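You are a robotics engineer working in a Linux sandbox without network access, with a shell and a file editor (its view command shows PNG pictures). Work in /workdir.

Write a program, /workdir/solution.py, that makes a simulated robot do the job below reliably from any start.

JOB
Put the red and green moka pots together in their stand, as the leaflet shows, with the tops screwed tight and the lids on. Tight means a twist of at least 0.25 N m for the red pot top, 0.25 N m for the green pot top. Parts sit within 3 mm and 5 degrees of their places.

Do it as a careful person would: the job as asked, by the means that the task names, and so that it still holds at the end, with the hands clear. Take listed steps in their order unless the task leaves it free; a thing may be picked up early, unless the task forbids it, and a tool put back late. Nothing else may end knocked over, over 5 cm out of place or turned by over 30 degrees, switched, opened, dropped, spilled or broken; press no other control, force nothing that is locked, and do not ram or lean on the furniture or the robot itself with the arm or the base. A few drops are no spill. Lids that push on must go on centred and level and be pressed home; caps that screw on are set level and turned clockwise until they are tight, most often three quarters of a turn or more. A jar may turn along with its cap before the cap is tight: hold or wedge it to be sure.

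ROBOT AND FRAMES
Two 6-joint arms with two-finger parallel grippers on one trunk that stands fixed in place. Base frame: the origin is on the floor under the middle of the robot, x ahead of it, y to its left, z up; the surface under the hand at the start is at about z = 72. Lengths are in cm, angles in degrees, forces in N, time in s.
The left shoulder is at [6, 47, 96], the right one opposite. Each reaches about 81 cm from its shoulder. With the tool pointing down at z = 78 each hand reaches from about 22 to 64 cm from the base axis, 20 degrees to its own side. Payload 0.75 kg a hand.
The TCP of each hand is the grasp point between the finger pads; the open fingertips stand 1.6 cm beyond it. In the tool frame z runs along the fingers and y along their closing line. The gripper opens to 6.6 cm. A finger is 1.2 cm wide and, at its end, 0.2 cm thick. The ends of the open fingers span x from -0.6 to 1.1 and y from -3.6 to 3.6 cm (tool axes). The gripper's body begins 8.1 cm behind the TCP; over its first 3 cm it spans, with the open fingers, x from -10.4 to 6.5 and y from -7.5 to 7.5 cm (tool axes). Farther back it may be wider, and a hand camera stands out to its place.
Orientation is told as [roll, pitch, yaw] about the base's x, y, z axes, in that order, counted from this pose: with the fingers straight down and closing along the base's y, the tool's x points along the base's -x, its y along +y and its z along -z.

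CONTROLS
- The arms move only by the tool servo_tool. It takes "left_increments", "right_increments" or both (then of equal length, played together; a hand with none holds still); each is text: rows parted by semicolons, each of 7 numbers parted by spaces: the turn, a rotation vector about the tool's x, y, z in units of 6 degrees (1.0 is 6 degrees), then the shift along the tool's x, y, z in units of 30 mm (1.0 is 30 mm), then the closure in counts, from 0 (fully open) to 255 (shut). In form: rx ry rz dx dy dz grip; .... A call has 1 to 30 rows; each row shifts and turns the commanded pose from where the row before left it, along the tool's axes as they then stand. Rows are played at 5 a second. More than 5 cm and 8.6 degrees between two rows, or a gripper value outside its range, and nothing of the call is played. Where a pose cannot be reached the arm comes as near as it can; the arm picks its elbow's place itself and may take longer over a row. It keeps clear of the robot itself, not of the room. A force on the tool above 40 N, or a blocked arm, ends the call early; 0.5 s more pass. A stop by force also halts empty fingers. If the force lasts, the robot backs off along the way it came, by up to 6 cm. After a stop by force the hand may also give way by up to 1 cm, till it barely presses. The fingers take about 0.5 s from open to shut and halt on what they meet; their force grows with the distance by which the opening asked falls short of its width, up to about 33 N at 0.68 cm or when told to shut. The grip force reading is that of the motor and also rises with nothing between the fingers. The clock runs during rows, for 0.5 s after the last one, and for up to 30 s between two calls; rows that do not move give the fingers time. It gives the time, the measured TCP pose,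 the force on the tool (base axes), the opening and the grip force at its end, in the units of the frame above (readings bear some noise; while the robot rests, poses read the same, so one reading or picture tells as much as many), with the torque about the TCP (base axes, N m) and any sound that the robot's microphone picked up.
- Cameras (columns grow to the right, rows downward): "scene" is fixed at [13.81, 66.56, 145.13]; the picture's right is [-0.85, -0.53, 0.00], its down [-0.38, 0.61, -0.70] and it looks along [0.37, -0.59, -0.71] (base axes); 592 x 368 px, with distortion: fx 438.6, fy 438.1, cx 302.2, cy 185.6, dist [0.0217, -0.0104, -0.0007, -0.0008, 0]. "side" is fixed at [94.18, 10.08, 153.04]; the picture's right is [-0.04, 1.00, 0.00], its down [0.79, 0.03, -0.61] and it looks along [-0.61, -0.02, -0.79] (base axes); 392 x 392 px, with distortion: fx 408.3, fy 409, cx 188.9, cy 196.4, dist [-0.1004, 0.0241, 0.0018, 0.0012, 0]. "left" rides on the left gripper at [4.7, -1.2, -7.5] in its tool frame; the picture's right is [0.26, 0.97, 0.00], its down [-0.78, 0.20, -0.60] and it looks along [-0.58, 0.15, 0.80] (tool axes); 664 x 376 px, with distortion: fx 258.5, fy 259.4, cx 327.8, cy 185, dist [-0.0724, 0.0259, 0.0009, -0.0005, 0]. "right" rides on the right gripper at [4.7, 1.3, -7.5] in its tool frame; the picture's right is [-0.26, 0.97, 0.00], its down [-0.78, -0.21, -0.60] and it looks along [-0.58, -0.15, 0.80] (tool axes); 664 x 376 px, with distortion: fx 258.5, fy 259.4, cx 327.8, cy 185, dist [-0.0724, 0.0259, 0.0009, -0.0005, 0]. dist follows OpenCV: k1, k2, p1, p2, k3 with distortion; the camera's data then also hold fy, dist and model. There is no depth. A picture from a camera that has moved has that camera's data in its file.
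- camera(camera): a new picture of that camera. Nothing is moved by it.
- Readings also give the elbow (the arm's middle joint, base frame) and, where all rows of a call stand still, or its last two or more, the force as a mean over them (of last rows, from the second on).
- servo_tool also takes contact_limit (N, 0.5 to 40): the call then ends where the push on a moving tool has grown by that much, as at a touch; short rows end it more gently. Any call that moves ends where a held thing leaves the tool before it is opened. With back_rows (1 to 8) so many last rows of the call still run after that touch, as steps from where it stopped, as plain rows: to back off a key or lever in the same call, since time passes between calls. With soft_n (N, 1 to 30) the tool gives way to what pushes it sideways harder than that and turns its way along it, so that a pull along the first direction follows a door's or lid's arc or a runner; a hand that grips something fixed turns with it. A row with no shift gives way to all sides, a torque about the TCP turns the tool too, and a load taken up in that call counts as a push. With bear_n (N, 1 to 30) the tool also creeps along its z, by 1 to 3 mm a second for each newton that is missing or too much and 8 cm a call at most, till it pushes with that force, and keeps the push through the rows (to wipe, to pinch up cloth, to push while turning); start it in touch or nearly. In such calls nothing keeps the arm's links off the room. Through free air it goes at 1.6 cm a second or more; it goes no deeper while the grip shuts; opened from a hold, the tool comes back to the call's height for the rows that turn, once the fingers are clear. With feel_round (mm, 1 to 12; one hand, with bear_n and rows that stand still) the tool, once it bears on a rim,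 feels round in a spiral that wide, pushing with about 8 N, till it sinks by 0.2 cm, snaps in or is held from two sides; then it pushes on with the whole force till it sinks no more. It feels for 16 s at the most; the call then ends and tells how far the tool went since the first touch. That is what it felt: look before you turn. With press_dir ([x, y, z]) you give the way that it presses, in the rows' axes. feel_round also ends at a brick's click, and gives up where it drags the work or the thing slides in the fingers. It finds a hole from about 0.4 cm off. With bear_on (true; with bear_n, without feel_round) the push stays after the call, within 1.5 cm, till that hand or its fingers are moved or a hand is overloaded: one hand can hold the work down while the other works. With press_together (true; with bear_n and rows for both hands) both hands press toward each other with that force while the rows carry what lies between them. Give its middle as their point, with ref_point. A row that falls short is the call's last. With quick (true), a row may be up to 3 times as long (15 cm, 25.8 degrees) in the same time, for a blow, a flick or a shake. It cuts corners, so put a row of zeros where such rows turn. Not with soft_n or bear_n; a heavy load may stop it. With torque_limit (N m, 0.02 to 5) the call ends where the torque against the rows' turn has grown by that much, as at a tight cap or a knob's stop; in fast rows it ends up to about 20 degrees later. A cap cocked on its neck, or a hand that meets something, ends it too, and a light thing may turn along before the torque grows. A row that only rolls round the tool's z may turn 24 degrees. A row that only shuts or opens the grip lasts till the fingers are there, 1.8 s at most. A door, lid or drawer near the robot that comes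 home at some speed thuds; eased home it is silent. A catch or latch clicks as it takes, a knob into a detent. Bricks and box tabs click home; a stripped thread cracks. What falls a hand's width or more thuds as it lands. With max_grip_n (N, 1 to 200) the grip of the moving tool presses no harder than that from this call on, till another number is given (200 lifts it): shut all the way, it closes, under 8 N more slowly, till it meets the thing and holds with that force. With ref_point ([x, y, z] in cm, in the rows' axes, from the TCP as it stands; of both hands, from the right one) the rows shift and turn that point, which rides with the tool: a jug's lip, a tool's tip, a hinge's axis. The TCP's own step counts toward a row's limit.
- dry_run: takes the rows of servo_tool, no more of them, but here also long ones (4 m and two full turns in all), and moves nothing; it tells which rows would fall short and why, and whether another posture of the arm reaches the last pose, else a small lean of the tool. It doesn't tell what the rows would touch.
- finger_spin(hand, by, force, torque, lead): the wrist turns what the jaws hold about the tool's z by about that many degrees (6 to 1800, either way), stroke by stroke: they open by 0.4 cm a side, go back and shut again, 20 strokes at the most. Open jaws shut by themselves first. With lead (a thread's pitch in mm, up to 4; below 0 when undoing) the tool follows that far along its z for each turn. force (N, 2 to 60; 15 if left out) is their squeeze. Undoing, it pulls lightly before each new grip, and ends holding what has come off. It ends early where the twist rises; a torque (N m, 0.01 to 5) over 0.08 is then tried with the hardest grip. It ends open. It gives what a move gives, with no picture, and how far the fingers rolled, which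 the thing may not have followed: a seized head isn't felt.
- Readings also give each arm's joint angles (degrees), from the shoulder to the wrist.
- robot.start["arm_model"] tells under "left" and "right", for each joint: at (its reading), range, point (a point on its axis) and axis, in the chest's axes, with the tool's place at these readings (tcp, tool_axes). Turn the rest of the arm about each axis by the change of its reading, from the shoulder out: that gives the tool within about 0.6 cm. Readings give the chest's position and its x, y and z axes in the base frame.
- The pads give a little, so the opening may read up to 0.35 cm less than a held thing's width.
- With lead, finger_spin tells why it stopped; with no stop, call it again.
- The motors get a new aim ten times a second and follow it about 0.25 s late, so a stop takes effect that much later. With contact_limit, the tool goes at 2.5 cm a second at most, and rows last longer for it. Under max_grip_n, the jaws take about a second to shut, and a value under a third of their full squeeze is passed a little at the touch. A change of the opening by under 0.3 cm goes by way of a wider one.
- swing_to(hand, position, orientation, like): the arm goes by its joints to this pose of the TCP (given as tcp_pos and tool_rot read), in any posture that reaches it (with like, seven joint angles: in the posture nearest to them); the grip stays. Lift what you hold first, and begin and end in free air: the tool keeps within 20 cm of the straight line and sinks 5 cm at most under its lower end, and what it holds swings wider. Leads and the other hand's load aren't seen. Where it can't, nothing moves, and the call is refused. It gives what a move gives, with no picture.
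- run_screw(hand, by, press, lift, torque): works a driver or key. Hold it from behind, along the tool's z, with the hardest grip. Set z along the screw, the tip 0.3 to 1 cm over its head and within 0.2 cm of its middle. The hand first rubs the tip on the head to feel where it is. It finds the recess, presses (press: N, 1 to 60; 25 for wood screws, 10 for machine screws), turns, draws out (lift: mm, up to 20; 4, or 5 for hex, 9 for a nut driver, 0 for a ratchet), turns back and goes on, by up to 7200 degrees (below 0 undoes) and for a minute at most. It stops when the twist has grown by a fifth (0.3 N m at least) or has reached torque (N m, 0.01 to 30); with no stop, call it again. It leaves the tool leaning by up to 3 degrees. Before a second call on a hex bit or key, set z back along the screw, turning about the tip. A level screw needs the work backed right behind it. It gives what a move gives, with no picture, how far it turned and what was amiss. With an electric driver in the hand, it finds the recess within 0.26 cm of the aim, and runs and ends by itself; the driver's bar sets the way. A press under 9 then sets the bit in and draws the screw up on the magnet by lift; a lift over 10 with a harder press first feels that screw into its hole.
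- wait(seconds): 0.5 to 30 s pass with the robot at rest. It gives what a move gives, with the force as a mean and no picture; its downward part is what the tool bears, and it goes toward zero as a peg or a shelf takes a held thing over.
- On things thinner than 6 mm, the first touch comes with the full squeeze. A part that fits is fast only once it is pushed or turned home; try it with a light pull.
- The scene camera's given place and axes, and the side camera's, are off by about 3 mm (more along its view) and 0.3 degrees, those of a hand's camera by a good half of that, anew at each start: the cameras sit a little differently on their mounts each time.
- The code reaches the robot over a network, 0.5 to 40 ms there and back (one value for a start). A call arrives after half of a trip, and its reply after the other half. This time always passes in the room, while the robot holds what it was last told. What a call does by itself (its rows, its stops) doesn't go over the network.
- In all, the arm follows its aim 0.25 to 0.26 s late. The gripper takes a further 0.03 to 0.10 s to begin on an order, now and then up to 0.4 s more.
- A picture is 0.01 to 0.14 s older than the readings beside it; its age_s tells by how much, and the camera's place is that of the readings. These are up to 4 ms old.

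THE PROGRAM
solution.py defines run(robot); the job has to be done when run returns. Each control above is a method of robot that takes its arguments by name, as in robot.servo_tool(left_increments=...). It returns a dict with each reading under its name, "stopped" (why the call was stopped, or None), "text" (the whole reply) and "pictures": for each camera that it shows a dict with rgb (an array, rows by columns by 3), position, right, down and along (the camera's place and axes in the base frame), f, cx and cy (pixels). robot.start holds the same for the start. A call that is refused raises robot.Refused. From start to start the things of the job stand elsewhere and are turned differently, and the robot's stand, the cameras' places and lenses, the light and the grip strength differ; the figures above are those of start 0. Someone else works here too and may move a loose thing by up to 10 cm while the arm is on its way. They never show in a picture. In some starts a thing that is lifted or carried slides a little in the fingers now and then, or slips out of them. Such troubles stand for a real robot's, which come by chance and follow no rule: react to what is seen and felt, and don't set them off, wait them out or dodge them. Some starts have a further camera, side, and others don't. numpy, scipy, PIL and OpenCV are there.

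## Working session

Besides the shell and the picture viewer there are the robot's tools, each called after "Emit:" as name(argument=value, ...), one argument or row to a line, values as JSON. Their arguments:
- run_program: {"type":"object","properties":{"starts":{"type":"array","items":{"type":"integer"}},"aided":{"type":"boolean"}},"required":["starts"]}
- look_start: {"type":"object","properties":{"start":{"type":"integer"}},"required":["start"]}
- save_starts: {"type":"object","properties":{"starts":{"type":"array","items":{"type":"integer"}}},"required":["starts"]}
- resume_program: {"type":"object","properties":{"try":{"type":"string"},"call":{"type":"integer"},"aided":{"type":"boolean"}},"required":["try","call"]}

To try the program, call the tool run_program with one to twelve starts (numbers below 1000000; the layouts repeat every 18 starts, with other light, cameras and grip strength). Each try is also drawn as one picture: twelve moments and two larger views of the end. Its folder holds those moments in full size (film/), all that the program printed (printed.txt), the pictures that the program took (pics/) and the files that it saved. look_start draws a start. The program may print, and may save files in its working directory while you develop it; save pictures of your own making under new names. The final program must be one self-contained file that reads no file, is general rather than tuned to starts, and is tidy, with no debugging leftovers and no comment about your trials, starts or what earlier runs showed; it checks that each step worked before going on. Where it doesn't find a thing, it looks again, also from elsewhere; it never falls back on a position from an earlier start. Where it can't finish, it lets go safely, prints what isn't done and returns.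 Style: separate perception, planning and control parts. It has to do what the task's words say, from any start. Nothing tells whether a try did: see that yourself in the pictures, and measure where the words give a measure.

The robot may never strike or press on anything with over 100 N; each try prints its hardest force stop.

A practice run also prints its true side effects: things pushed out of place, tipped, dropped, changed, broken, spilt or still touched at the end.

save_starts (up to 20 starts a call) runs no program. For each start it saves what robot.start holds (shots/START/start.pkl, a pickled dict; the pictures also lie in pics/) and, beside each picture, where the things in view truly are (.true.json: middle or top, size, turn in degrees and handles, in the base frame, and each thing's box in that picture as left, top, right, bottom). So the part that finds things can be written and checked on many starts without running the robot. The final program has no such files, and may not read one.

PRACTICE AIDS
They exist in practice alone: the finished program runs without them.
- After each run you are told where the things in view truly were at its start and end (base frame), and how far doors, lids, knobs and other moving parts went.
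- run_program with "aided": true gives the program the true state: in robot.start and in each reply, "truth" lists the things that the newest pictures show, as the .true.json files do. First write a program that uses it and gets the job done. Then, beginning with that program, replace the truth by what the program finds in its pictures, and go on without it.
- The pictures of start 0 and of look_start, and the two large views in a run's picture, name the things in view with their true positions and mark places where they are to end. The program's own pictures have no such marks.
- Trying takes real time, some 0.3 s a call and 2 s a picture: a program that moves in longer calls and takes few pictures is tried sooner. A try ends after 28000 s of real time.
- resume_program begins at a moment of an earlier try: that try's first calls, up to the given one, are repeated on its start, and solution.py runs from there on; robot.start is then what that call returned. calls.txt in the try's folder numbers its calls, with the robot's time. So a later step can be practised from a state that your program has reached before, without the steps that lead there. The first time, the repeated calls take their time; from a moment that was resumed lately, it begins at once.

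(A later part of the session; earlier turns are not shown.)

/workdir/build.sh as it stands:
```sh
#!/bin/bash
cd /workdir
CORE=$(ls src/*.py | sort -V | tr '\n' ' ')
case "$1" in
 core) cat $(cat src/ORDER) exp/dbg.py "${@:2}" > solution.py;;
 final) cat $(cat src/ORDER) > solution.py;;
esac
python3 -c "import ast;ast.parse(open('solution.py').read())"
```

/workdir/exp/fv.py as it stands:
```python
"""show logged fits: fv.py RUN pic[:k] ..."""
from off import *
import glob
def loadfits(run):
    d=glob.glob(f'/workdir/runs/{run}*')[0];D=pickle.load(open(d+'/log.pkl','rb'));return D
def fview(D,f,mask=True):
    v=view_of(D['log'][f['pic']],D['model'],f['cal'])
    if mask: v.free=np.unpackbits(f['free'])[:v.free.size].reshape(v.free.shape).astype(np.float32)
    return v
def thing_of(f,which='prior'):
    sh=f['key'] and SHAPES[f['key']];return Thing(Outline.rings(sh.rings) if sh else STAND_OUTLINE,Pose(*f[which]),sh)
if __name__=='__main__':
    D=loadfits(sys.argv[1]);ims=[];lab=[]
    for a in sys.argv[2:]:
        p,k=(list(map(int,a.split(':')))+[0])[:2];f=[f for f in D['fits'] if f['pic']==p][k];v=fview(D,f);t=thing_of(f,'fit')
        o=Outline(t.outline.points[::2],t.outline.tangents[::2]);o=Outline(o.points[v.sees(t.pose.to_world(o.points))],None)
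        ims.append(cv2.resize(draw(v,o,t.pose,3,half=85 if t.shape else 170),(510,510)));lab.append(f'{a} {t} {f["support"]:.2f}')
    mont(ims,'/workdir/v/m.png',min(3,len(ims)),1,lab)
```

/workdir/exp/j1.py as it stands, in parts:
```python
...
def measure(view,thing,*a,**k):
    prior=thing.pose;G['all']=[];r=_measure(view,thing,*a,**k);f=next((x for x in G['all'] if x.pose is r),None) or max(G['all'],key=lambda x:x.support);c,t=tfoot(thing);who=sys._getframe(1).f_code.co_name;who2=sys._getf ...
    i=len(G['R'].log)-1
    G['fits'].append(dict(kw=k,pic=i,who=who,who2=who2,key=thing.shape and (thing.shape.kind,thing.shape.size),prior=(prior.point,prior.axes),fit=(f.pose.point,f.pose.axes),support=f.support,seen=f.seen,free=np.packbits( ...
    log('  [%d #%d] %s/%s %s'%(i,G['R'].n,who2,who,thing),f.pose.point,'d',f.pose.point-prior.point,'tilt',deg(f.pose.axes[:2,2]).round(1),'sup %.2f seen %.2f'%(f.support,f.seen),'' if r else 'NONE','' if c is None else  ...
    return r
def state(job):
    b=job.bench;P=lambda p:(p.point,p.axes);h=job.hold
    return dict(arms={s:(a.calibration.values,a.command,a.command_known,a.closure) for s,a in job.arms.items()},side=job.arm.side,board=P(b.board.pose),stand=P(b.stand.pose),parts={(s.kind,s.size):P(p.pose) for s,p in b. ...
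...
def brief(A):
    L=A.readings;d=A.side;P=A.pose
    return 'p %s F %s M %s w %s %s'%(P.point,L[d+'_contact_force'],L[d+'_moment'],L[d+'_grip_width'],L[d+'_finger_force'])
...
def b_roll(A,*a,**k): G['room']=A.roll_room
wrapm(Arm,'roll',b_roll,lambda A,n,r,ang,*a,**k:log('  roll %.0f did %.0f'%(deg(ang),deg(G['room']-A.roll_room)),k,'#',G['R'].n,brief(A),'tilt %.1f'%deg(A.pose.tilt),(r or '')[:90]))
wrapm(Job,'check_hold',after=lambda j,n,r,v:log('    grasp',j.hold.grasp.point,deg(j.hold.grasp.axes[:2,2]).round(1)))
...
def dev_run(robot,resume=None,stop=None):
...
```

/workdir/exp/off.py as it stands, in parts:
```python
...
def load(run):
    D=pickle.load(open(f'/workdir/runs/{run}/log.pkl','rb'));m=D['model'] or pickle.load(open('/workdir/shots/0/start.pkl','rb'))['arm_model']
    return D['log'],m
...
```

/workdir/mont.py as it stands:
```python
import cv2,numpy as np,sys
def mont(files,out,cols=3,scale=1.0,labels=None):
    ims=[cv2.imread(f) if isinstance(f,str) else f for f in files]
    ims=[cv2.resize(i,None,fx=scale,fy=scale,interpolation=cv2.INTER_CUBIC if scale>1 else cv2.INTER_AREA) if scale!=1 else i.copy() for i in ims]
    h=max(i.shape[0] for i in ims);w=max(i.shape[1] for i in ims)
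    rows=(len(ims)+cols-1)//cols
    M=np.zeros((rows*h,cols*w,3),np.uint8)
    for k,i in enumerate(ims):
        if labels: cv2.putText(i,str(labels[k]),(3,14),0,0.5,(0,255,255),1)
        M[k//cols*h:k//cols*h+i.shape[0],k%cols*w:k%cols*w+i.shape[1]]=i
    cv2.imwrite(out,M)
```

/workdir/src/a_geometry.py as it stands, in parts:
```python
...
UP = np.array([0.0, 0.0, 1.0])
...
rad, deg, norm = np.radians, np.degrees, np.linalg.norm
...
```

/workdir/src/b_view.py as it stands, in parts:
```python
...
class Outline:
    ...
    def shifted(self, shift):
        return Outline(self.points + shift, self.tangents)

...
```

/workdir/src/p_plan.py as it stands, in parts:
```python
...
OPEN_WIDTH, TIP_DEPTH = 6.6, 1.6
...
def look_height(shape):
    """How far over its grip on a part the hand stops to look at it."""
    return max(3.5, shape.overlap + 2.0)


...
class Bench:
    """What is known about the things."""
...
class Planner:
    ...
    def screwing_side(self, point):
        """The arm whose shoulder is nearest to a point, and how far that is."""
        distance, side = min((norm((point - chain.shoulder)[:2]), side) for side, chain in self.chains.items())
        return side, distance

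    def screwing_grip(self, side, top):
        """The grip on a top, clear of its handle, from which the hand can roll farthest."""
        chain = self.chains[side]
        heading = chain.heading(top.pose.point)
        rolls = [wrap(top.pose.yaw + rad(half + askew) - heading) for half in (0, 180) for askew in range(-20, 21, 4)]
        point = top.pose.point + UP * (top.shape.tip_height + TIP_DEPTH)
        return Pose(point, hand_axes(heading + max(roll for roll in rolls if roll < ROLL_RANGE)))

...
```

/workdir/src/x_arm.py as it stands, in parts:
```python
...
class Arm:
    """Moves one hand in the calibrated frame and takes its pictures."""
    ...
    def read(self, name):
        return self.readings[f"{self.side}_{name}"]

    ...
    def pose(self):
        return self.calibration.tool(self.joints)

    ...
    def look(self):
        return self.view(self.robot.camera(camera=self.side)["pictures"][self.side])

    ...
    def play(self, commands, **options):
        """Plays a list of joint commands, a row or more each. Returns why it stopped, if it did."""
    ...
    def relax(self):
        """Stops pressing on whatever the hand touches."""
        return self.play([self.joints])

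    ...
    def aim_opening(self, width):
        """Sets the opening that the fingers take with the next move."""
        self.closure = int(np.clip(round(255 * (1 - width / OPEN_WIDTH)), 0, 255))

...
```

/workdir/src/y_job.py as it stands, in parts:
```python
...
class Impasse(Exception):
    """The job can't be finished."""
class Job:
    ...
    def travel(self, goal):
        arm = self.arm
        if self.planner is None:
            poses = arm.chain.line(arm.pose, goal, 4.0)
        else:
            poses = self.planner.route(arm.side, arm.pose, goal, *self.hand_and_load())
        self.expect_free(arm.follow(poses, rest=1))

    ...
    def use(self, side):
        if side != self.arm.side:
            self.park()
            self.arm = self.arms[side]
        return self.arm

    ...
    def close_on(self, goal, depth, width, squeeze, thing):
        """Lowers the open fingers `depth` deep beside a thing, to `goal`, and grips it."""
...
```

```bash
cd /workdir && grep -n "step at call 598" runs/021_start0/log.txt; awk '/step at call 598/{f=1} f' runs/021_start0/log.txt | cut -c1-260 | head -60; grep -h "SETBACK" runs/02*/log.txt | sort | uniq -c
```

```text
181:== step at call 598 t 602 real 722
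== step at call 598 t 602 real 722
  [69 #600] turn_top/grip_top large top [41.34 15.73 80.07] d [-0.1  -0.02  0.05] tilt [0.4 0. ] sup 0.83 seen 1.00  | true [41.6 15.4 80. ] off [-0.29  0.36  0.07] t0 y143.0
  settle True 2 [-0.03 -0.05 -3.25] [-0.11  0.07 -0.05]
  sink left 0.07 12 [-0.01 -0.02] p [41.39 15.75 86.73] F [3.2, -2.7, 3.7] M [0.07, 0.18, 0.04] w 6.6 0.0
  grip (0.0, 200) p [41.37 15.73 86.72] F [1.8, -2.8, 9.3] M [0.1, 0.35, -0.01] w 6.08 32.5 
  roll 331 did 330 {'bear_n': 8, 'torque_limit': 0.12} # 617 p [41.51 15.6  86.35] F [-3.6, 2.0, 9.9] M [-0.24, -0.09, 0.05] w 6.1 32.6 tilt 0.7 
  grip (6.6,) p [41.54 15.63 86.36] F [-1.7, 2.7, -1.0] M [-0.19, -0.12, 0.01] w 6.59 0.1 
  rise 10 [0.01 0.01 2.93] 
  [70 #632] turn_top/grip_top large top [41.57 15.65 79.8 ] d [ 0.18 -0.08 -0.26] tilt [0.1 0.2] sup 0.88 seen 0.97  | true [41.8 15.3 79.8] off [-0.25  0.32  0.  ] t0 y172.0
  settle True 3 [ 0.03  0.05 -2.32] [-0.46 -0.54 -0.33]
  sink left 0.05 7 [-0.07 -0.03] p [41.66 15.7  86.45] F [2.6, -2.1, 4.4] M [0.21, 0.13, -0.04] w 6.59 0.0
  grip (0.0, 200) p [41.68 15.68 86.42] F [2.0, -2.5, 7.2] M [0.36, 0.15, -0.02] w 6.07 32.8 
  roll 216 did 215 {'bear_n': 8, 'torque_limit': 0.12} # 645 p [41.58 15.59 86.21] F [0.0, -0.3, 10.9] M [0.2, 0.04, 0.21] w 6.07 32.8 tilt 0.3 
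  grip (6.6,) p [41.65 15.55 86.18] F [6.1, -4.6, 1.2] M [0.09, 0.19, 0.01] w 6.61 0.1 
  rise 10 [0.01 0.02 3.22] 
  [71 #660] turn_top/grip_top large top [41.57 15.57 79.62] d [-0.01 -0.11 -0.18] tilt [-0.1  0.3] sup 0.87 seen 1.00  | true [41.9 15.3 79.6] off [-0.3   0.26  0.02] t0 y-43.0
  settle True 1 [-0.02 -0.04 -2.51] [-0.48 -0.51  0.04]
  sink left 0.07 6 [-0.04  0.04] p [41.62 15.57 86.29] F [2.7, -1.5, 3.3] M [0.18, 0.1, -0.04] w 6.61 0.0
  grip (0.0, 200) p [41.54 15.62 86.16] F [2.7, -1.8, 7.2] M [0.12, 0.25, -0.03] w 6.01 32.9 
  roll 329 did 23 {'bear_n': 8, 'torque_limit': 0.12} # 670 p [41.54 15.51 86.14] F [5.5, -4.2, 4.2] M [0.15, 0.15, -0.17] w 6.02 32.3 tilt 0.2 stopped in row 3 (left hand): the torque grew by the amount asked; the commanded pose is n
  roll 60 did 31 {'pause': 10, 'bear_n': 20, 'torque_limit': 0.5} # 671 p [41.17 14.26 83.4 ] F [2.4, -2.4, 4.9] M [0.13, 0.15, -0.02] w 5.44 30.1 tilt 1.9 stopped in row 24 (left hand): the torque grew by the amount asked; the commanded pose is 
  grip (6.6,) p [41.17 14.31 83.41] F [-5.3, 4.0, -0.6] M [-0.2, -0.12, 0.01] w 6.62 0.1 
  rise 12 [-0.05 -0.04  5.47] 
!! SETBACK the large top isn't tight yet | lost None
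== step at call 685 t 711 real 853
  [72 #687] turn_top/grip_top large top [41.67 15.56 79.62] d [ 0.11 -0.05  0.  ] tilt [0.4 0.3] sup 0.81 seen 1.00  | true [41.9 15.2 79.6] off [-0.27  0.36  0.02] t0 y-85.0
  settle True 0 [-0.02  0.06 -3.29] [-0.05 -0.   -0.26]
  sink left 0.02 9 [-0.06 -0.01] p [41.79 15.61 86.24] F [1.9, -1.7, 3.3] M [0.19, 0.11, -0.06] w 6.62 0.0
  grip (0.0, 200) p [41.78 15.56 86.21] F [4.5, -4.1, 10.4] M [0.28, 0.02, -0.01] w 6.07 32.9 
  roll 306 did 3 {'bear_n': 8, 'torque_limit': 0.12} # 699 p [41.7  15.47 86.25] F [4.8, -5.6, 4.9] M [0.17, 0.25, -0.28] w 6.07 33.1 tilt 0.2 stopped in row 2 (left hand): the torque grew by the amount asked; the commanded pose is n
  roll 60 did 17 {'pause': 10, 'bear_n': 20, 'torque_limit': 0.5} # 700 p [41.59 14.23 83.4 ] F [3.1, -3.1, 5.2] M [0.21, 0.12, -0.01] w 5.41 30.7 tilt 2.3 stopped in row 18 (left hand): the torque grew by the amount asked; the commanded pose is 
  grip (6.6,) p [41.59 14.28 83.4 ] F [-3.6, 3.2, -1.1] M [-0.16, -0.1, 0.03] w 6.61 0.1 
  rise 12 [-0.    0.02  5.5 ] 
!! SETBACK the large top isn't tight yet | lost None
== step at call 714 t 739 real 881
  [73 #716] turn_top/grip_top large top [41.81 15.67 79.6 ] d [ 0.09  0.06 -0.02] tilt [0.2 0.1] sup 0.83 seen 1.00  | true [42.1 15.3 79.6] off [-0.33  0.36  0.  ] t0 y-96.0
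  settle True 3 [-0.07 -0.02 -3.17] [-0.13 -0.16 -0.02]
  sink left 0.07 8 [0.04 0.02] p [41.79 15.66 86.28] F [2.7, -1.6, 4.2] M [0.23, 0.09, -0.03] w 6.61 0.1
  grip (0.0, 200) p [41.82 15.64 86.25] F [5.1, -4.1, 10.1] M [0.23, 0.35, -0.01] w 6.07 32.2 
  roll 286 did 27 {'bear_n': 8, 'torque_limit': 0.12} # 730 p [41.8  15.56 86.17] F [-1.0, 0.2, -0.2] M [-0.21, -0.33, -0.13] w 6.02 30.7 tilt 0.3 stopped in row 3 (left hand): the torque grew by the amount asked; the commanded pose is n
  roll 60 did 15 {'pause': 10, 'bear_n': 20, 'torque_limit': 0.5} # 731 p [41.72 15.18 83.45] F [2.6, -2.8, 4.2] M [0.12, 0.21, -0.08] w 5.79 31.3 tilt 1.0 stopped in row 17 (left hand): the torque grew by the amount asked; the commanded pose is 
  grip (6.6,) p [41.77 15.13 83.44] F [2.3, -1.9, -0.3] M [0.09, 0.22, -0.01] w 6.61 0.0 
  rise 12 [-0.04  0.04  5.52] 
!! SETBACK the large top isn't tight yet | lost None
== step at call 745 t 769 real 914
  [74 #747] turn_top/grip_top large top [41.91 15.45 79.59] d [ 0.09 -0.24 -0.01] tilt [0.1 0.2] sup 0.88 seen 1.00  | true [42.2 15.1 79.6] off [-0.26  0.32 -0.01] t0 y-121.0
  settle True 1 [ 0.02 -0.07 -3.36] [-0.08 -0.12 -0.08]
  sink left -0.02 12 [0.07 0.04] p [41.86 15.44 86.17] F [3.1, -2.1, 3.8] M [0.14, 0.15, 0.0] w 6.61 0.1
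  grip (0.0, 200) p [41.85 15.44 86.11] F [2.4, -1.2, 6.3] M [0.3, 0.16, -0.04] w 6.06 32.9 
  roll 244 did 18 {'bear_n': 8, 'torque_limit': 0.12} # 763 p [41.85 15.35 86.08] F [1.2, -3.3, 1.7] M [0.02, 0.14, -0.11] w 6.06 33.4 tilt 0.2 stopped in row 3 (left hand): the torque grew by the amount asked; the commanded pose is n
  roll 60 did 23 {'pause': 10, 'bear_n': 20, 'torque_limit': 0.5} # 764 p [42.52 15.37 83.5 ] F [4.0, -3.8, 3.8] M [0.05, 0.11, -0.06] w 5.81 30.3 tilt 1.6 stopped in row 20 (left hand): the torque grew by the amount asked; the commanded pose is 
  grip (6.6,) p [42.54 15.34 83.5 ] F [3.8, -4.5, 0.2] M [0.12, 0.16, -0.03] w 6.59 0.1 
  rise 12 [-0.08  0.15  5.43] 
!! SETBACK the large top isn't tight yet | lost None
== step at call 778 t 799 real 947
  [75 #780] turn_top/grip_top large top [41.93 15.47 79.6 ] d [-0.   -0.    0.01] tilt [0.4 0.2] sup 0.89 seen 1.00  | true [42.2 15.2 79.6] off [-0.32  0.32  0.  ] t0 y-148.0
  settle True 3 [ 0.05  0.01 -3.21] [-0.06 -0.15 -0.01]
  sink left 0.06 9 [ 0.02 -0.02] p [41.96 15.51 86.26] F [3.5, -1.9, 4.0] M [0.13, 0.18, -0.03] w 6.59 0.0
  grip (0.0, 200) p [41.94 15.5  86.23] F [-1.4, 1.2, 4.4] M [-0.06, -0.2, 0.02] w 6.0 32.9 
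  roll 203 did 5 {'bear_n': 8, 'torque_limit': 0.12} # 795 p [41.86 15.51 86.21] F [-4.0, 4.0, -3.3] M [-0.14, -0.27, -0.05] w 6.0 32.8 tilt 0.1 stopped in row 3 (left hand): the torque grew by the amount asked; the commanded pose is n
      2 !! SETBACK the fingers met something on their way to the large top | lost None
      3 !! SETBACK the large boiler isn't where it was | lost stand
      1 !! SETBACK the large funnel isn't where it was | lost large funnel
      1 !! SETBACK the large plate isn't in the hand as it was | lost large plate
      5 !! SETBACK the large plate isn't where it was | lost large plate
     10 !! SETBACK the large top isn't tight yet | lost None
```

```bash
cd /workdir && awk '/step at call 540/{f=1} f' runs/021_start34/log.txt | cut -c1-260 | head -40; grep -n "bear_n" runs/021_start0/trace.txt | cut -c1-520 | head -12
```

```text
== step at call 540 t 628 real 699
  [111 #542] turn_top/grip_top large top [39.82 28.84 80.12] d [-0.02 -0.08  0.06] tilt [ 0.2 -0. ] sup 0.78 seen 1.00  | true [40.2 29.  80. ] off [-0.35 -0.15  0.12] t0 y146.0
  settle True 2 [ 0.01 -0.06 -3.38] [0.09 0.27 0.08]
  sink left 0.05 13 [0.02 0.03] p [39.81 28.82 86.77] F [0.4, -1.2, 3.8] M [0.17, 0.18, -0.02] w 6.61 0.0
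  grip (0.0, 200) p [39.81 28.84 86.76] F [2.8, -0.1, 7.8] M [-0.07, 0.22, 0.01] w 6.02 25.1 
  roll 329 did 329 {'bear_n': 8, 'torque_limit': 0.12} # 560 p [39.91 28.72 86.32] F [-0.7, 0.3, 11.3] M [0.16, 0.27, 0.1] w 5.97 24.9 tilt 0.7 
  grip (6.6,) p [39.84 28.76 85.93] F [1.0, -0.9, 4.0] M [0.01, -0.06, 0.0] w 6.6 0.0 
  rise 10 [ 0.01 -0.    3.17] 
  [112 #575] turn_top/grip_top large top [39.77 28.78 79.9 ] d [-0.08 -0.06 -0.22] tilt [ 0.6 -0.3] sup 0.76 seen 0.97  | true [40.2 28.9 79.8] off [-0.44 -0.1   0.1 ] t0 y177.0
  settle True 2 [-0.05  0.01 -2.51] [-0.32 -0.6  -0.02]
  sink left -0.09 7 [-0.01 -0.04] p [39.86 28.77 86.41] F [2.5, -0.3, 4.2] M [0.09, 0.23, 0.01] w 6.6 0.0
  grip (0.0, 200) p [39.86 28.75 86.39] F [-1.9, 1.4, 4.7] M [0.03, -0.16, 0.04] w 6.11 25.1 
  roll 213 did 212 {'bear_n': 8, 'torque_limit': 0.12} # 587 p [40.03 28.71 86.12] F [-3.6, 2.6, 10.0] M [-0.17, -0.25, 0.05] w 6.11 24.9 tilt 0.6 
  grip (6.6,) p [39.9  28.76 85.67] F [2.7, -1.7, 4.8] M [0.11, 0.25, 0.06] w 6.62 0.1 
  rise 10 [ 0.07 -0.02  3.19] 
  [113 #602] turn_top/grip_top large top [39.94 28.7  79.67] d [ 0.1  -0.04 -0.23] tilt [0.4 0.1] sup 0.74 seen 1.00  | true [40.4 28.9 79.6] off [-0.47 -0.18  0.07] t0 y-35.0
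  settle True 2 [-0.01  0.04 -3.25] [ 0.04 -0.28 -0.36]
  sink left 0.08 8 [0.08 0.02] p [39.92 28.7  86.35] F [2.8, -1.3, 4.0] M [0.11, 0.23, -0.01] w 6.62 0.1
  grip (0.0, 200) p [39.93 28.7  86.32] F [-1.0, 2.1, 6.5] M [-0.15, 0.11, -0.04] w 6.0 24.6 
  roll 329 did 154 {'bear_n': 8, 'torque_limit': 0.12} # 615 p [40.05 28.61 86.15] F [-3.3, 0.0, -0.4] M [-0.2, -0.2, -0.06] w 6.01 24.9 tilt 0.4 stopped in row 15 (left hand): the torque grew by the amount asked; the commanded pose is 
  roll 60 did 31 {'pause': 10, 'bear_n': 20, 'torque_limit': 0.5} # 616 p [41.02 27.67 83.36] F [0.2, -0.2, 5.3] M [-0.01, 0.13, -0.14] w 5.66 21.7 tilt 3.9 stopped in row 23 (left hand): the torque grew by the amount asked; the commanded pose is 
  grip (6.6,) p [41.04 27.69 83.4 ] F [0.8, -0.3, 0.2] M [0.06, 0.02, -0.07] w 6.59 0.1 
  rise 13 [-0.   -0.04  5.82] 
!! SETBACK the large top isn't tight yet | lost None
== step at call 631 t 747 real 847
  [114 #634] turn_top/grip_top large top [40.   28.77 79.57] d [-0.    0.06 -0.1 ] tilt [0.1 0.2] sup 0.70 seen 1.00  | true [40.4 29.  79.5] off [-0.39 -0.25  0.07] t0 y161.0
  settle True 1 [ 0.06 -0.01 -3.25] [ 0.09 -0.02 -0.28]
  sink left 0.05 10 [0.05 0.04] p [39.96 28.77 86.22] F [2.4, -0.5, 5.3] M [0.11, 0.3, 0.01] w 6.59 0.1
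  grip (0.0, 200) p [40.   28.77 86.18] F [1.1, -0.1, 8.3] M [-0.19, 0.1, 0.02] w 6.13 25.3 
  roll 332 did 22 {'bear_n': 8, 'torque_limit': 0.12} # 648 p [40.03 28.78 86.09] F [-2.2, 0.0, -0.4] M [-0.04, -0.12, -0.2] w 6.1 25.0 tilt 0.4 stopped in row 3 (left hand): the torque grew by the amount asked; the commanded pose is n
  roll 60 did 24 {'pause': 10, 'bear_n': 20, 'torque_limit': 0.5} # 649 p [40.2  27.41 83.06] F [-0.3, -0.5, 4.1] M [0.01, -0.07, -0.11] w 5.41 23.1 tilt 2.7 stopped in row 21 (left hand): the torque grew by the amount asked; the commanded pose is 
  grip (6.6,) p [40.21 27.42 83.07] F [-0.6, 1.0, -0.5] M [0.03, -0.1, -0.05] w 6.59 0.1 
  rise 14 [-0.05 -0.01  6.26] 
!! SETBACK the large top isn't tight yet | lost None
== step at call 665 t 785 real 885
  [115 #667] turn_top/grip_top large top [40.08 28.99 79.56] d [ 0.08  0.19 -0.01] tilt [ 0.2 -0.1] sup 0.68 seen 1.00  | true [40.5 29.1 79.5] off [-0.41 -0.15  0.06] t0 y129.0
  settle True 2 [ 0.02 -0.05 -3.21] [-0.15 -0.14 -0.11]
  sink left -0.05 9 [0.02 0.04] p [40.09 28.94 86.11] F [-0.1, -0.5, 3.0] M [0.16, 0.24, -0.02] w 6.59 0.0
  grip (0.0, 200) p [40.1  28.95 86.09] F [-3.1, 0.6, 4.4] M [-0.19, -0.1, 0.01] w 6.02 25.4 
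  roll 309 did 23 {'bear_n': 8, 'torque_limit': 0.12} # 681 p [40.21 28.82 86.02] F [0.1, 1.4, 1.2] M [-0.05, -0.03, -0.11] w 6.01 24.7 tilt 0.5 stopped in row 3 (left hand): the torque grew by the amount asked; the commanded pose is n
547:617 servo_tool left rows 28 {'bear_n': 8, 'torque_limit': 0.12} p [41.63, 15.02, 86.53] rot [2.1, 1.8, 152.6] F [-3.6, 2.0, 9.9] M [-0.24, -0.09, 0.05] w 6.1 32.6 []
574:645 servo_tool left rows 19 {'bear_n': 8, 'torque_limit': 0.12} p [41.7, 15.01, 86.39] rot [2.1, 0.9, 153.3] F [0.0, -0.3, 10.9] M [0.2, 0.04, 0.21] w 6.07 32.8 []
598:670 servo_tool left rows 28 {'bear_n': 8, 'torque_limit': 0.12} p [41.66, 14.92, 86.31] rot [0.3, 2.0, 98.0] F [5.5, -4.2, 4.2] M [0.15, 0.15, -0.17] w 6.02 32.3 ['stopped in row 3 (left hand): the torque grew by the amount asked; the commanded pose is now the measured one']
599:671 servo_tool left rows 30 {'bear_n': 20, 'torque_limit': 0.5} p [41.32, 13.69, 83.6] rot [-2.2, 3.4, 65.7] F [2.4, -2.4, 4.9] M [0.13, 0.15, -0.02] w 5.44 30.1 ['stopped in row 24 (left hand): the torque grew by the amount asked; the commanded pose is now the measured one']
626:699 servo_tool left rows 26 {'bear_n': 8, 'torque_limit': 0.12} p [41.82, 14.88, 86.42] rot [0.2, 2.3, 95.5] F [4.8, -5.6, 4.9] M [0.17, 0.25, -0.28] w 6.07 33.1 ['stopped in row 2 (left hand): the torque grew by the amount asked; the commanded pose is now the measured one']
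627:700 servo_tool left rows 30 {'bear_n': 20, 'torque_limit': 0.5} p [41.74, 13.67, 83.6] rot [-1.8, 4.1, 78.0] F [3.1, -3.1, 5.2] M [0.21, 0.12, -0.01] w 5.41 30.7 ['stopped in row 18 (left hand): the torque grew by the amount asked; the commanded pose is now the measured one']
656:730 servo_tool left rows 24 {'bear_n': 8, 'torque_limit': 0.12} p [41.92, 14.98, 86.35] rot [-1.8, 1.8, 51.4] F [-1.0, 0.2, -0.2] M [-0.21, -0.33, -0.13] w 6.02 30.7 ['stopped in row 3 (left hand): the torque grew by the amount asked; the commanded pose is now the measured one']
657:731 servo_tool left rows 30 {'bear_n': 20, 'torque_limit': 0.5} p [41.87, 14.61, 83.63] rot [-2.8, 1.4, 36.2] F [2.6, -2.8, 4.2] M [0.12, 0.21, -0.08] w 5.79 31.3 ['stopped in row 17 (left hand): the torque grew by the amount asked; the commanded pose is now the measured one']
688:763 servo_tool left rows 21 {'bear_n': 8, 'torque_limit': 0.12} p [41.98, 14.77, 86.26] rot [-2.3, 0.5, 18.2] F [1.2, -3.3, 1.7] M [0.02, 0.14, -0.11] w 6.06 33.4 ['stopped in row 3 (left hand): the torque grew by the amount asked; the commanded pose is now the measured one']
689:764 servo_tool left rows 30 {'bear_n': 20, 'torque_limit': 0.5} p [42.67, 14.8, 83.7] rot [-3.0, -1.7, -3.9] F [4.0, -3.8, 3.8] M [0.05, 0.11, -0.06] w 5.81 30.3 ['stopped in row 20 (left hand): the torque grew by the amount asked; the commanded pose is now the measured one']
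719:795 servo_tool left rows 17 {'bear_n': 8, 'torque_limit': 0.12} p [41.98, 14.93, 86.38] rot [-2.0, -0.5, -9.8] F [-4.0, 4.0, -3.3] M [-0.14, -0.27, -0.05] w 6.0 32.8 ['stopped in row 3 (left hand): the torque grew by the amount asked; the commanded pose is now the measured one']
720:796 servo_tool left rows 30 {'bear_n': 20, 'torque_limit': 0.5} p [42.8, 14.53, 84.73] rot [-2.1, -3.5, -27.4] F [3.4, -3.2, 0.7] M [-0.02, 0.01, -0.06] w 5.9 28.8 ['stopped in row 19 (left hand): the torque grew by the amount asked; the commanded pose is now the measured one']
```

```bash
cd /workdir/exp && cat off.py | head -40; cat > q2.py <<'E'
from fv import *
X=[];Y=[]
for run in ('021_start0','021_start34','020_start16'):
    D=loadfits(run);S=pickle.load(open(f'/workdir/runs/{run}/states.pkl','rb'))
    by={l['n']:l for l in D['log']}
    for n,s in S.items():
        if n in by:
            rd=dict(by[n]['read'],arm_model=D['model']);A=Arm(None,rd,s['side'])
            cmd=s['arms'][s['side']][1];q=A.joints;_,J,_=A.chain.state(q)
            tau=J[:3].T@np.array(A.read('contact_force'))/100+J[3:].T@np.array(A.read('moment'))
            print(run,n,s['side'],s['arms'][s['side']][2],deg(cmd-q),-tau)
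E
python3 q2.py
```

```text
"""offline: load the core + a log, rebuild views"""
import sys,pickle
sys.path.insert(0,'/workdir')
from mont import mont
exec(''.join(open('/workdir/'+f).read() for f in open('/workdir/src/ORDER').read().split()+['exp/dbg.py']))
class Fake:
    def __init__(s,l): s.l=l
    def camera(s,camera): return {'pictures':{camera:s.l['pic']}}
def view_of(l,model,cal=None):
    rd=dict(l['read']);rd['arm_model']=model
    A=Arm(Fake(l),rd,l['cam']);x=CALX[l['cam']].copy();x[:6]=rad(x[:6]);x[9:]=rad(x[9:]);A.calibration.values=x if cal is None else cal
    return A.look()
def load(run):
    D=pickle.load(open(f'/workdir/runs/{run}/log.pkl','rb'));m=D['model'] or pickle.load(open('/workdir/shots/0/start.pkl','rb'))['arm_model']
    return D['log'],m
def draw(v,outl,pose,scale=3,crop=None,half=110):
    im=cv2.resize(v.rgb[:,:,::-1],None,fx=scale,fy=scale,interpolation=cv2.INTER_CUBIC)
    px=v.project(pose.to_world(outl.points))
    for p in px: cv2.circle(im,tuple(((p+.5)*scale-.5).round().astype(int)),1,(0,255,0),-1)
    c=(px.mean(0) if crop is None else np.array(crop))*scale
    im=cv2.copyMakeBorder(im,*[half*scale]*4,cv2.BORDER_CONSTANT);c=c.astype(int)
    return im[c[1]:c[1]+2*half*scale,c[0]:c[0]+2*half*scale]

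NAMES={('boiler','large'):'large boiler',('boiler','small'):'small boiler',('funnel','large'):'large filled funnel',('funnel','small'):'small filled funnel',('gasket','large'):'large gasket',('gasket','small'):'small gasket',('plate','large'):'large filter plate',('plate','small'):'small filter plate',('top','large'):'red pot top',('top','small'):'green pot top',('lid','large'):'red pot lid',('lid','small'):'green pot lid'}
def foot(T,key):
    t=T[NAMES[key]];c=at_height(t['centre'],t['foot_top_z'][0])
    return c+1.6*level(rad(t['yaw'])) if key[0]=='top' else c
021_start0 46 right True [ 0.27 -2.81  0.21 -0.08 -0.27  0.27] [-0.55  0.47  3.79  0.19  2.75 -0.01]
021_start0 67 left True [ 0.33 -0.88 -0.93  0.32  0.54  0.17] [ 0.08 -2.75 -2.22  0.03 -0.33 -0.03]
021_start0 137 left True [ 0.4  -0.93 -1.12  0.38  0.68  0.07] [ 0.03 -3.16 -2.37  0.05 -0.31  0.01]
021_start0 205 left True [ 0.29 -1.3  -1.37  0.77  0.53  0.26] [ 0.17 -2.5  -1.58  0.1  -0.16  0.02]
021_start0 273 left True [ 0.43 -0.93 -1.18  0.61  0.57  0.1 ] [ 0.42 -3.04 -2.11  0.11 -0.16 -0.07]
021_start0 323 right True [ 0.23 -3.19 -0.54  0.29  0.1   0.37] [ 0.22 -2.3  -0.51  0.02  0.64 -0.04]
021_start0 375 left True [ 0.43 -0.94 -1.13  0.66  0.29  0.12] [ 0.29 -2.69 -2.05  0.04 -0.24 -0.03]
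021_start0 428 left True [ 0.25 -1.09 -1.75  0.73  0.86  0.23] [-0.06 -3.04 -1.82 -0.13 -0.11 -0.05]
021_start0 478 left True [ 0.43 -1.03 -1.02  0.49  0.39  0.09] [ 0.39 -2.71 -2.15  0.2  -0.3   0.01]
021_start0 522 right True [ 0.16 -2.87 -1.27  0.57  0.43 -0.25] [ 0.23 -3.48 -2.51  0.03 -0.67  0.01]
021_start0 598 left True [ 0.4  -0.81 -1.24  0.51  0.5   0.31] [ 0.13 -2.78 -1.93  0.12 -0.06  0.04]
021_start34 46 right True [ 0.11 -2.9   0.46 -0.12 -0.67  0.43] [-1.02  1.17  4.18  0.04  3.84  0.01]
021_start34 107 left True [ 0.3  -1.3  -0.59  0.59  0.16 -0.21] [ 0.15 -2.7  -2.    0.08  0.    0.04]
021_start34 170 left True [ 0.38 -1.54 -1.01  0.67  0.66  0.18] [ 0.19 -2.78 -2.13  0.03 -0.21 -0.01]
021_start34 268 left True [0.4  0.42 0.32 0.38 0.17 0.05] [0.5  1.26 1.64 0.47 0.06 0.01]
021_start34 270 left True [ 0.35  0.46 -0.4   0.54  0.37 -0.03] [ 0.31 -0.67 -3.64  0.11 -1.86  0.02]
021_start34 316 left True [ 0.2  -1.97 -0.59  0.72  0.51  0.01] [ 0.13 -3.01 -1.95  0.07 -0.    0.02]
021_start34 356 left True [ 0.4  -1.77 -0.2   0.28  0.17  0.53] [-0.39 -2.19 -1.36 -0.12  0.09  0.04]
021_start34 394 left True [ 0.27 -1.96 -0.53  0.65  0.25  0.29] [-0.11 -2.7  -2.02  0.02 -0.16  0.03]
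021_start34 434 left True [ 0.42 -1.7  -0.44  0.32  0.45  0.35] [ 0.5  -2.29 -1.64  0.28  0.08  0.05]
021_start34 486 left True [ 0.25 -1.79 -0.76  0.79  0.34  0.  ] [-0.11 -2.45 -1.73 -0.01 -0.07  0.04]
021_start34 540 left True [ 0.28 -1.44 -0.76  0.35  0.54  0.29] [-0.33 -2.41 -1.76 -0.14  0.19  0.  ]
020_start16 46 right True [ 0.18 -2.58  0.24  0.46 -0.37  0.73] [-1.03  1.38  4.06 -0.04  3.59 -0.04]
020_start16 113 left True [ 0.34 -1.51 -0.09  0.26 -0.48  0.45] [ 0.17 -2.58 -1.82  0.12  0.06  0.02]
020_start16 169 left True [ 0.28 -2.04 -0.14  0.54 -0.5   0.3 ] [ 0.16 -2.68 -1.94  0.1  -0.14  0.01]
020_start16 195 left True [ 0.3  -1.53  0.52  0.57 -0.57  0.09] [-0.2  -0.73  1.57 -0.04  1.57 -0.01]
020_start16 203 left True [ 0.4  -1.52  0.6   0.56 -0.7   0.07] [-0.06 -0.23  3.32  0.11  2.14  0.  ]
020_start16 211 left True [ 0.51 -1.64  0.77  0.32 -0.87  0.41] [-0.05  0.17  3.71  0.18  2.24  0.  ]
020_start16 250 left True [ 0.31 -1.71 -0.01  0.17 -0.39  0.76] [-0.01 -2.75 -1.88  0.03  0.14  0.06]
020_start16 310 left True [ 0.25 -1.68 -0.21  0.52 -0.5   0.12] [ 0.25 -2.46 -1.86  0.11 -0.15  0.02]
020_start16 365 left True [ 0.15 -1.44 -0.02  0.22 -0.63  0.06] [ 0.12 -2.57 -1.86  0.04  0.01  0.01]
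020_start16 408 left True [ 0.12 -1.79 -0.02  0.54 -0.91  0.1 ] [-0.02 -2.26 -1.54  0.01 -0.01  0.01]
020_start16 501 right True [ 0.16 -2.53 -0.5   0.46  0.49  0.26] [-1.1   0.78  3.88  0.02  3.65  0.05]
020_start16 510 left True [-0.02 -1.22  1.28 -0.57 -1.05  0.69] [0.08 0.2  3.05 0.18 1.68 0.05]
020_start16 563 right True [ 0.2  -3.27  1.07  0.23 -0.52  0.86] [-1.33  1.39  4.32 -0.04  3.89 -0.01]
020_start16 572 left True [ 0.42 -1.26  1.56 -0.23 -0.92  0.51] [-0.23  0.12  2.95  0.02  2.04  0.02]
020_start16 580 left True [ 0.35 -1.65  1.72 -0.5  -1.42  0.52] [-0.07  0.19  3.15  0.07  1.88  0.  ]
020_start16 633 right True [ 0.1  -2.82  0.39  0.16 -0.43  0.66] [-1.29  0.09  2.72 -0.18  2.84 -0.01]
```

```bash
cd /workdir && cat > exp/k1.py <<'E'
def tau(A):
    _,J,_=A.chain.state(A.joints)
    return -(J[:3].T@np.array(A.read('contact_force'))/100+J[3:].T@np.array(A.read('moment')))
def screw(job,top):
    A=job.use('left');sh=top.shape
    A.aim_opening(OPEN_WIDTH)
    g=job.planner.screwing_grip('left',top)
    job.travel(g.shifted(UP*look_height(sh)))
    top.pose=measure(A.look(),top,rise=.3,tilt=.02)
    g=job.planner.screwing_grip('left',top).shifted(-UP*2.6)
    job.close_on(g,5.0,5.85,200,top)
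    def rep(tag):
        A.play([A.command]*4);print(tag,'dq',deg(A.command-A.joints),'tau',tau(A),brief(A),'tilt %.1f'%deg(A.pose.tilt),flush=True)
    rep('0')
    for j,ds in ((1,(1,1)),(2,(1,1)),(1,(1,1)),(2,(1,1)),(0,(.7,-1.4,.7)),(3,(1,-2,1)),(4,(1,-2,1)),(1,(1,)),(2,(1,))):
        for d in ds:
            c=A.command.copy();c[j]+=rad(d);s=A.play([c]);rep(f'j{j} {d} {s}')
    raise Impasse('dev')
Job.screw=screw
Job.park=lambda j:None
def run(robot): dev_run(robot,resume=('021_start0',598))
E
./build.sh core exp/j1.py exp/k1.py
```

```text
(no output)
```

Emit:
resume_program(
  try="runs/021_start0",
  call=598,
  aided=true,
)

```text
start 0: the program ran to its end; ended at 612 s after 2 calls; force stops 0; side effects: none; picture: runs/022_start0/film.png
truly, at the start (base frame, cm): pot stand middle [44.9, 9.1, 74.4], turned -90.0 degrees; large boiler middle [33.3, 22.7, 76.3], turned -90.0 degrees; large filled funnel middle [57.7, 32.9, 75.9], turned -165.0 degrees; large gasket middle [33.4, 4.5, 73.6], turned -90.0 degrees; large filter plate middle [55.8, 23.1, 74.5], turned -90.0 degrees; red pot lid middle [31.0, 32.5, 74.7], turned -89.0 degrees; small boiler middle [36.0, -4.4, 75.9], turned -176.0 degrees; small filled funnel middle [55.4, -13.8, 75.5], turned 5.0 degrees; small gasket middle [33.3, 13.5, 73.6], turned -90.0 degrees; small filter plate middle [55.9, -4.9, 74.5], turned -90.0 degrees; green pot lid middle [35.3, -14.2, 74.7], turned 121.0 degrees; red pot top middle [45.8, 30.1, 76.9], turned -180.0 degrees; green pot top middle [46.1, -11.9, 76.4], turned -180.0 degrees; moka parts board middle [44.4, 9.1, 73.4], turned -90.0 degrees; walnut divider middle [37.7, -32.5, 73.0], turned -90.0 degrees; walnut divider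 middle [55.0, -32.5, 73.0], turned -90.0 degrees
truly, at the end (base frame, cm): pot stand middle [41.8, 9.3, 74.4], turned -90.0 degrees; large boiler middle [41.8, 15.2, 77.8], turned -91.0 degrees; large filled funnel middle [41.8, 15.3, 78.3], turned 170.0 degrees; large gasket middle [42.4, 14.8, 81.2], turned -125.0 degrees; large filter plate middle [42.3, 14.9, 82.2], turned -108.0 degrees; red pot lid middle [31.0, 32.5, 74.7], turned -89.0 degrees; small boiler middle [41.8, 3.2, 77.4], turned -147.0 degrees; small filled funnel middle [41.9, 3.2, 78.0], turned 36.0 degrees; small gasket middle [41.9, 3.2, 80.2], turned -129.0 degrees; small filter plate middle [41.9, 3.3, 81.0], turned -74.0 degrees; green pot lid middle [35.3, -14.2, 74.7], turned 121.0 degrees; red pot top middle [42.6, 14.8, 85.1], turned 142.0 degrees; green pot top middle [46.1, -11.9, 76.4], turned -180.0 degrees; moka parts board middle [44.4, 9.1, 73.4], turned -90.0 degrees; walnut divider middle [37.7, -32.5, 73.0], turned -90.0 degrees; red napkin middle [51.1, 44.3, 73.6]
Traceback (most recent call last):
  File "solution.py", line 1910, in dev_run
    try: _run(R)
         ~~~~^^^
  File "solution.py", line 1805, in run
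    job.work()
    ~~~~~~~~^^
  File "solution.py", line 1791, in work
    if not self.step():
           ~~~~~~~~~^^
  File "solution.py", line 1879, in step
    r=f(s,*a,**k)
  File "solution.py", line 1769, in step
    self.screw(tops[0])
    ~~~~~~~~~~^^^^^^^^^
  File "solution.py", line 1924, in screw
    g=job.planner.screwing_grip('left',top).shifted(-UP*2.6)
      ~~~~~~~~~~~~~~~~~~~~~~~~~^^^^^^^^^^^^
  File "solution.py", line 1122, in screwing_grip
    heading = chain.heading(top.pose.point)
                            ^^^^^^^^^^^^^^
AttributeError: 'NoneType' object has no attribute 'point'
calls 2 pics 1 t 611.7 real 5
```

View /workdir/runs/022_start0/film.png

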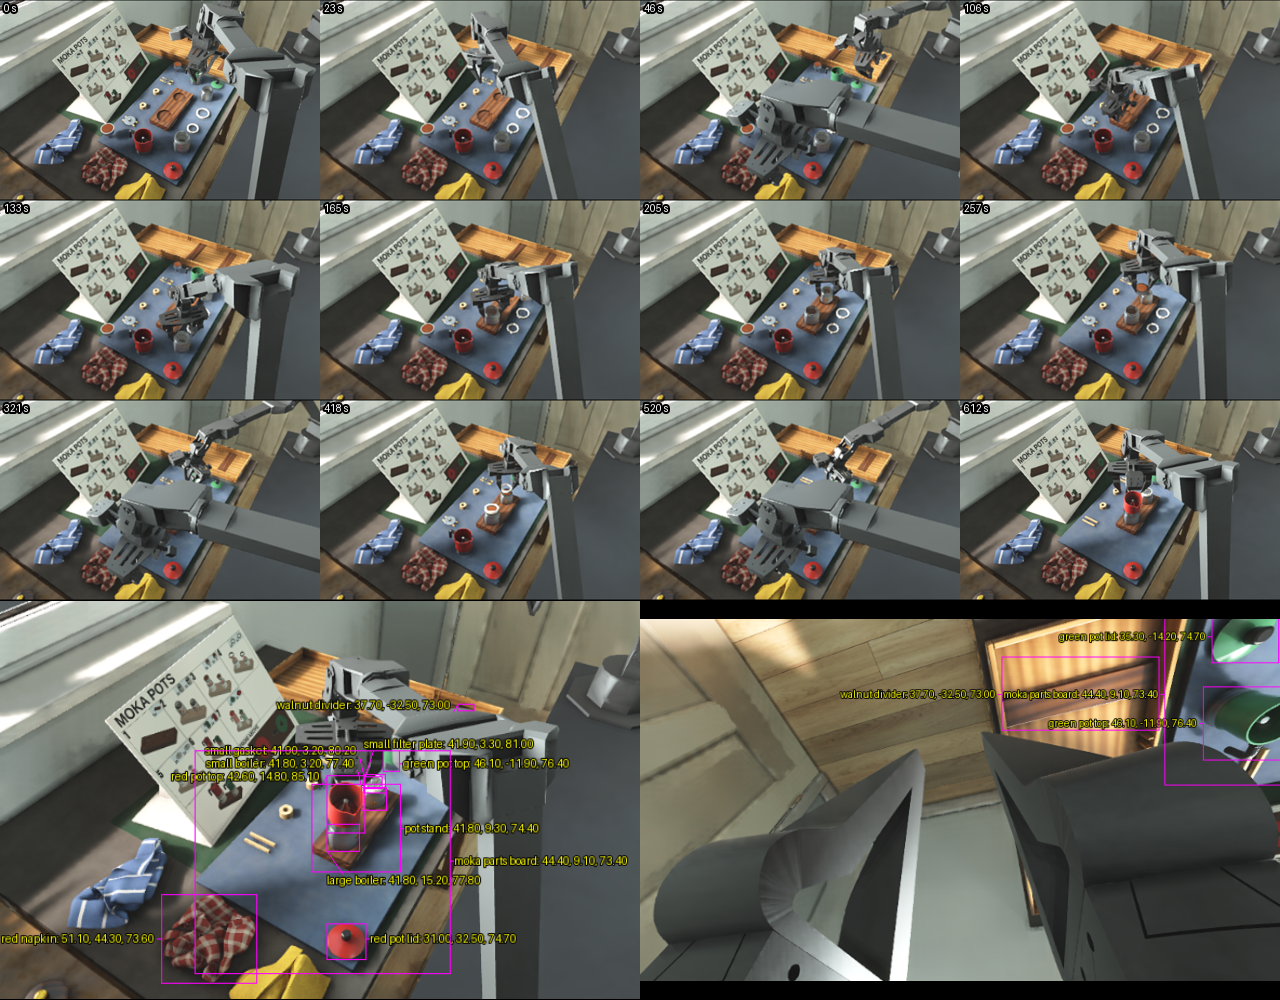

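```bash
cd /workdir; cat runs/022_start0/log.txt | cut -c1-250; sed -n 150,181p runs/021_start0/log.txt | cut -c1-220; tail -5 runs/022_start0/calls.txt
```

```text
== step at call 598 t 605 real 0
  [0 #2] step/screw large top [40.62 16.49 80.09] d [-0.81  0.75  0.07] tilt [ 0.2 -0. ] sup 0.16 seen 1.00 NONE | true [41.3 15.8 80.3] off [-0.71  0.7  -0.21] t14 y142.0
    grasp [0.41 0.07 2.03] [-20.4  -0.2]
  rise 6 [-0.02  0.03  1.19] 
== step at call 496 t 511 real 596
  [61 #498] check_hold/check_hold small plate [37.53  5.76 81.5 ] d [0.01 0.01 0.06] tilt [0.7 1.8] sup 0.84 seen 0.53  | true [37.7  5.5 81.3] off [-0.17  0.26  0.2 ] t2 y-74.0
    grasp [0.38 0.06 1.97] [-21.   -0.4]
  [61 #498] put_in_place/check_stack small gasket [41.56  3.43 79.83] d [-0.   -0.04  0.07] tilt [-0. -0.] sup 0.62 seen 0.72  | true [41.7  3.1 79.8] off [-0.14  0.33  0.03] t0 y-131.0
  settle True 5 [ 0.04  0.03 -0.35] [ 0.19 -0.18  0.04]
  sink left 0.69 6 [-0.1  -0.17] p [41.48  3.26 82.43] F [5.2, 6.6, 10.5] M [-0.24, 0.21, 0.0] w 1.09 11.0
  [62 #511] put_in_place/check_stand stand [41.5   9.67 73.11] d [ 0.09  0.02 -0.06] tilt [ 0. -0.] sup 0.66 seen 0.21  | true [41.7  9.3 73.2] off [-0.2   0.37 -0.09] t0 y-89.0
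  grip (2.6,) p [41.57  3.24 82.49] F [-2.6, -4.1, 0.4] M [0.16, -0.13, -0.03] w 2.61 0.1 
  rise 7 [ 0.09 -0.04  1.49] 
  [63 #522] put_in_place/let_go small plate [41.47  3.46 80.6 ] d [-0.19 -0.14  0.14] tilt [ 1.6 -2. ] sup 0.91 seen 1.00  | true [41.8  3.3 80.4] off [-0.33  0.16  0.2 ] t0 y-74.0
== step at call 522 t 534 real 639
pick large top left lean 0 yaw -4->-41 cost 0.0 spot None
  [64 #525] step/pick large top [43.88 30.43 73.21] d [-0.01  0.    0.05] tilt [-0.   0.2] sup 0.84 seen 1.00  | true [44.2 30.1 73.2] off [-0.32  0.33  0.01] t0 y-180.0
  settle True 7 [ 0.03  0.01 -3.19] [-0.26 -0.06  0.05]
  sink left 0.06 11 [ 0.1  -0.01] p [43.83 30.46 79.86] F [-2.5, 1.8, 3.3] M [-0.1, -0.14, -0.03] w 6.62 0.1
  grip (0.0, 30) p [43.84 30.46 79.84] F [2.8, -1.5, 7.1] M [0.27, 0.26, 0.03] w 6.07 33.6 
  [65 #546] check_hold/check_hold large top [43.91 30.51 73.19] d [ 0.03  0.08 -0.01] tilt [ 0.1 -0.1] sup 0.74 seen 0.70  | true [44.2 30.1 73.2] off [-0.29  0.41 -0.01] t0 y-180.0
    grasp [-0.09  0.06  6.65] [ 0.1 -0.2]
  rise 3 [-0.11  0.09  0.8 ] 
== step at call 549 t 561 real 663
  [66 #551] check_hold/check_hold large top [45.77 21.37 84.17] d [-0.03  0.01 -0.02] tilt [ 0.3 -0.1] sup 0.69 seen 0.71  | true [46.  21.  84.1] off [-0.26  0.4   0.07] t0 y143.0
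    grasp [-0.06  0.05  6.67] [-0.2  0.2]
  [66 #551] put_in_place/check_stack large plate [41.38 15.71 81.23] d [-0.02 -0.03  0.06] tilt [-0.   0.1] sup 0.66 seen 0.96  | true [41.6 15.5 81.2] off [-0.22  0.21  0.03] t0 y-105.0
  settle True 6 [ 0.05  0.   -2.58] [ 0.09  0.2  -0.15]
  sink left 0.61 29 [-0.09  0.03] p [41.33 15.72 86.69] F [1.4, -1.7, 7.8] M [0.1, 0.23, 0.0] w 6.07 32.9
  [67 #588] put_in_place/check_stand stand [41.42  9.64 73.17] d [-0.08 -0.03  0.01] tilt [ 0. -0.] sup 0.87 seen 0.19  | true [41.7  9.3 73.2] off [-0.28  0.34 -0.03] t0 y-89.0
  grip (6.6,) p [41.5  15.9  86.69] F [-0.1, -1.9, -1.3] M [-0.2, -0.06, 0.03] w 6.6 0.1 
  rise 6 [0.11 0.1  2.64] 
  [68 #598] put_in_place/let_go large top [41.39 15.67 80.07] d [-0.09 -0.01  0.05] tilt [0.4 0.5] sup 0.81 seen 1.00  | true [41.6 15.4 80. ] off [-0.24  0.31  0.07] t0 y143.0
== step at call 598 t 602 real 722
596 603.8 s servo_tool
597 605.4 s servo_tool
598 605.4 s camera
599 611.7 s servo_tool
600 611.7 s camera
```

```bash
cd /workdir
python3 - <<'E'
s=open('/workdir/exp/k1.py').read()
s=s.replace("A=job.use('left')","side=job.planner.screwing_side(top.pose.point)[0];A=job.use(side)").replace("grip('left'","grip(side")
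s=s.replace("def run(robot): dev_run(robot,resume=('021_start0',598))","""_loose=Bench.loose
Bench.loose=lambda b:[p for p in _loose(b) if p.shape.size=='large' and p.shape.kind in('boiler','top')]
def run(robot): dev_run(robot)""").replace("Job.park=lambda j:None\n","").replace("    raise Impasse('dev')","    A.relax();raise KeyError('dev')")
open('/workdir/exp/k1.py','w').write(s)
E
./build.sh core exp/j1.py exp/k1.py
```

```text
(no output)
```

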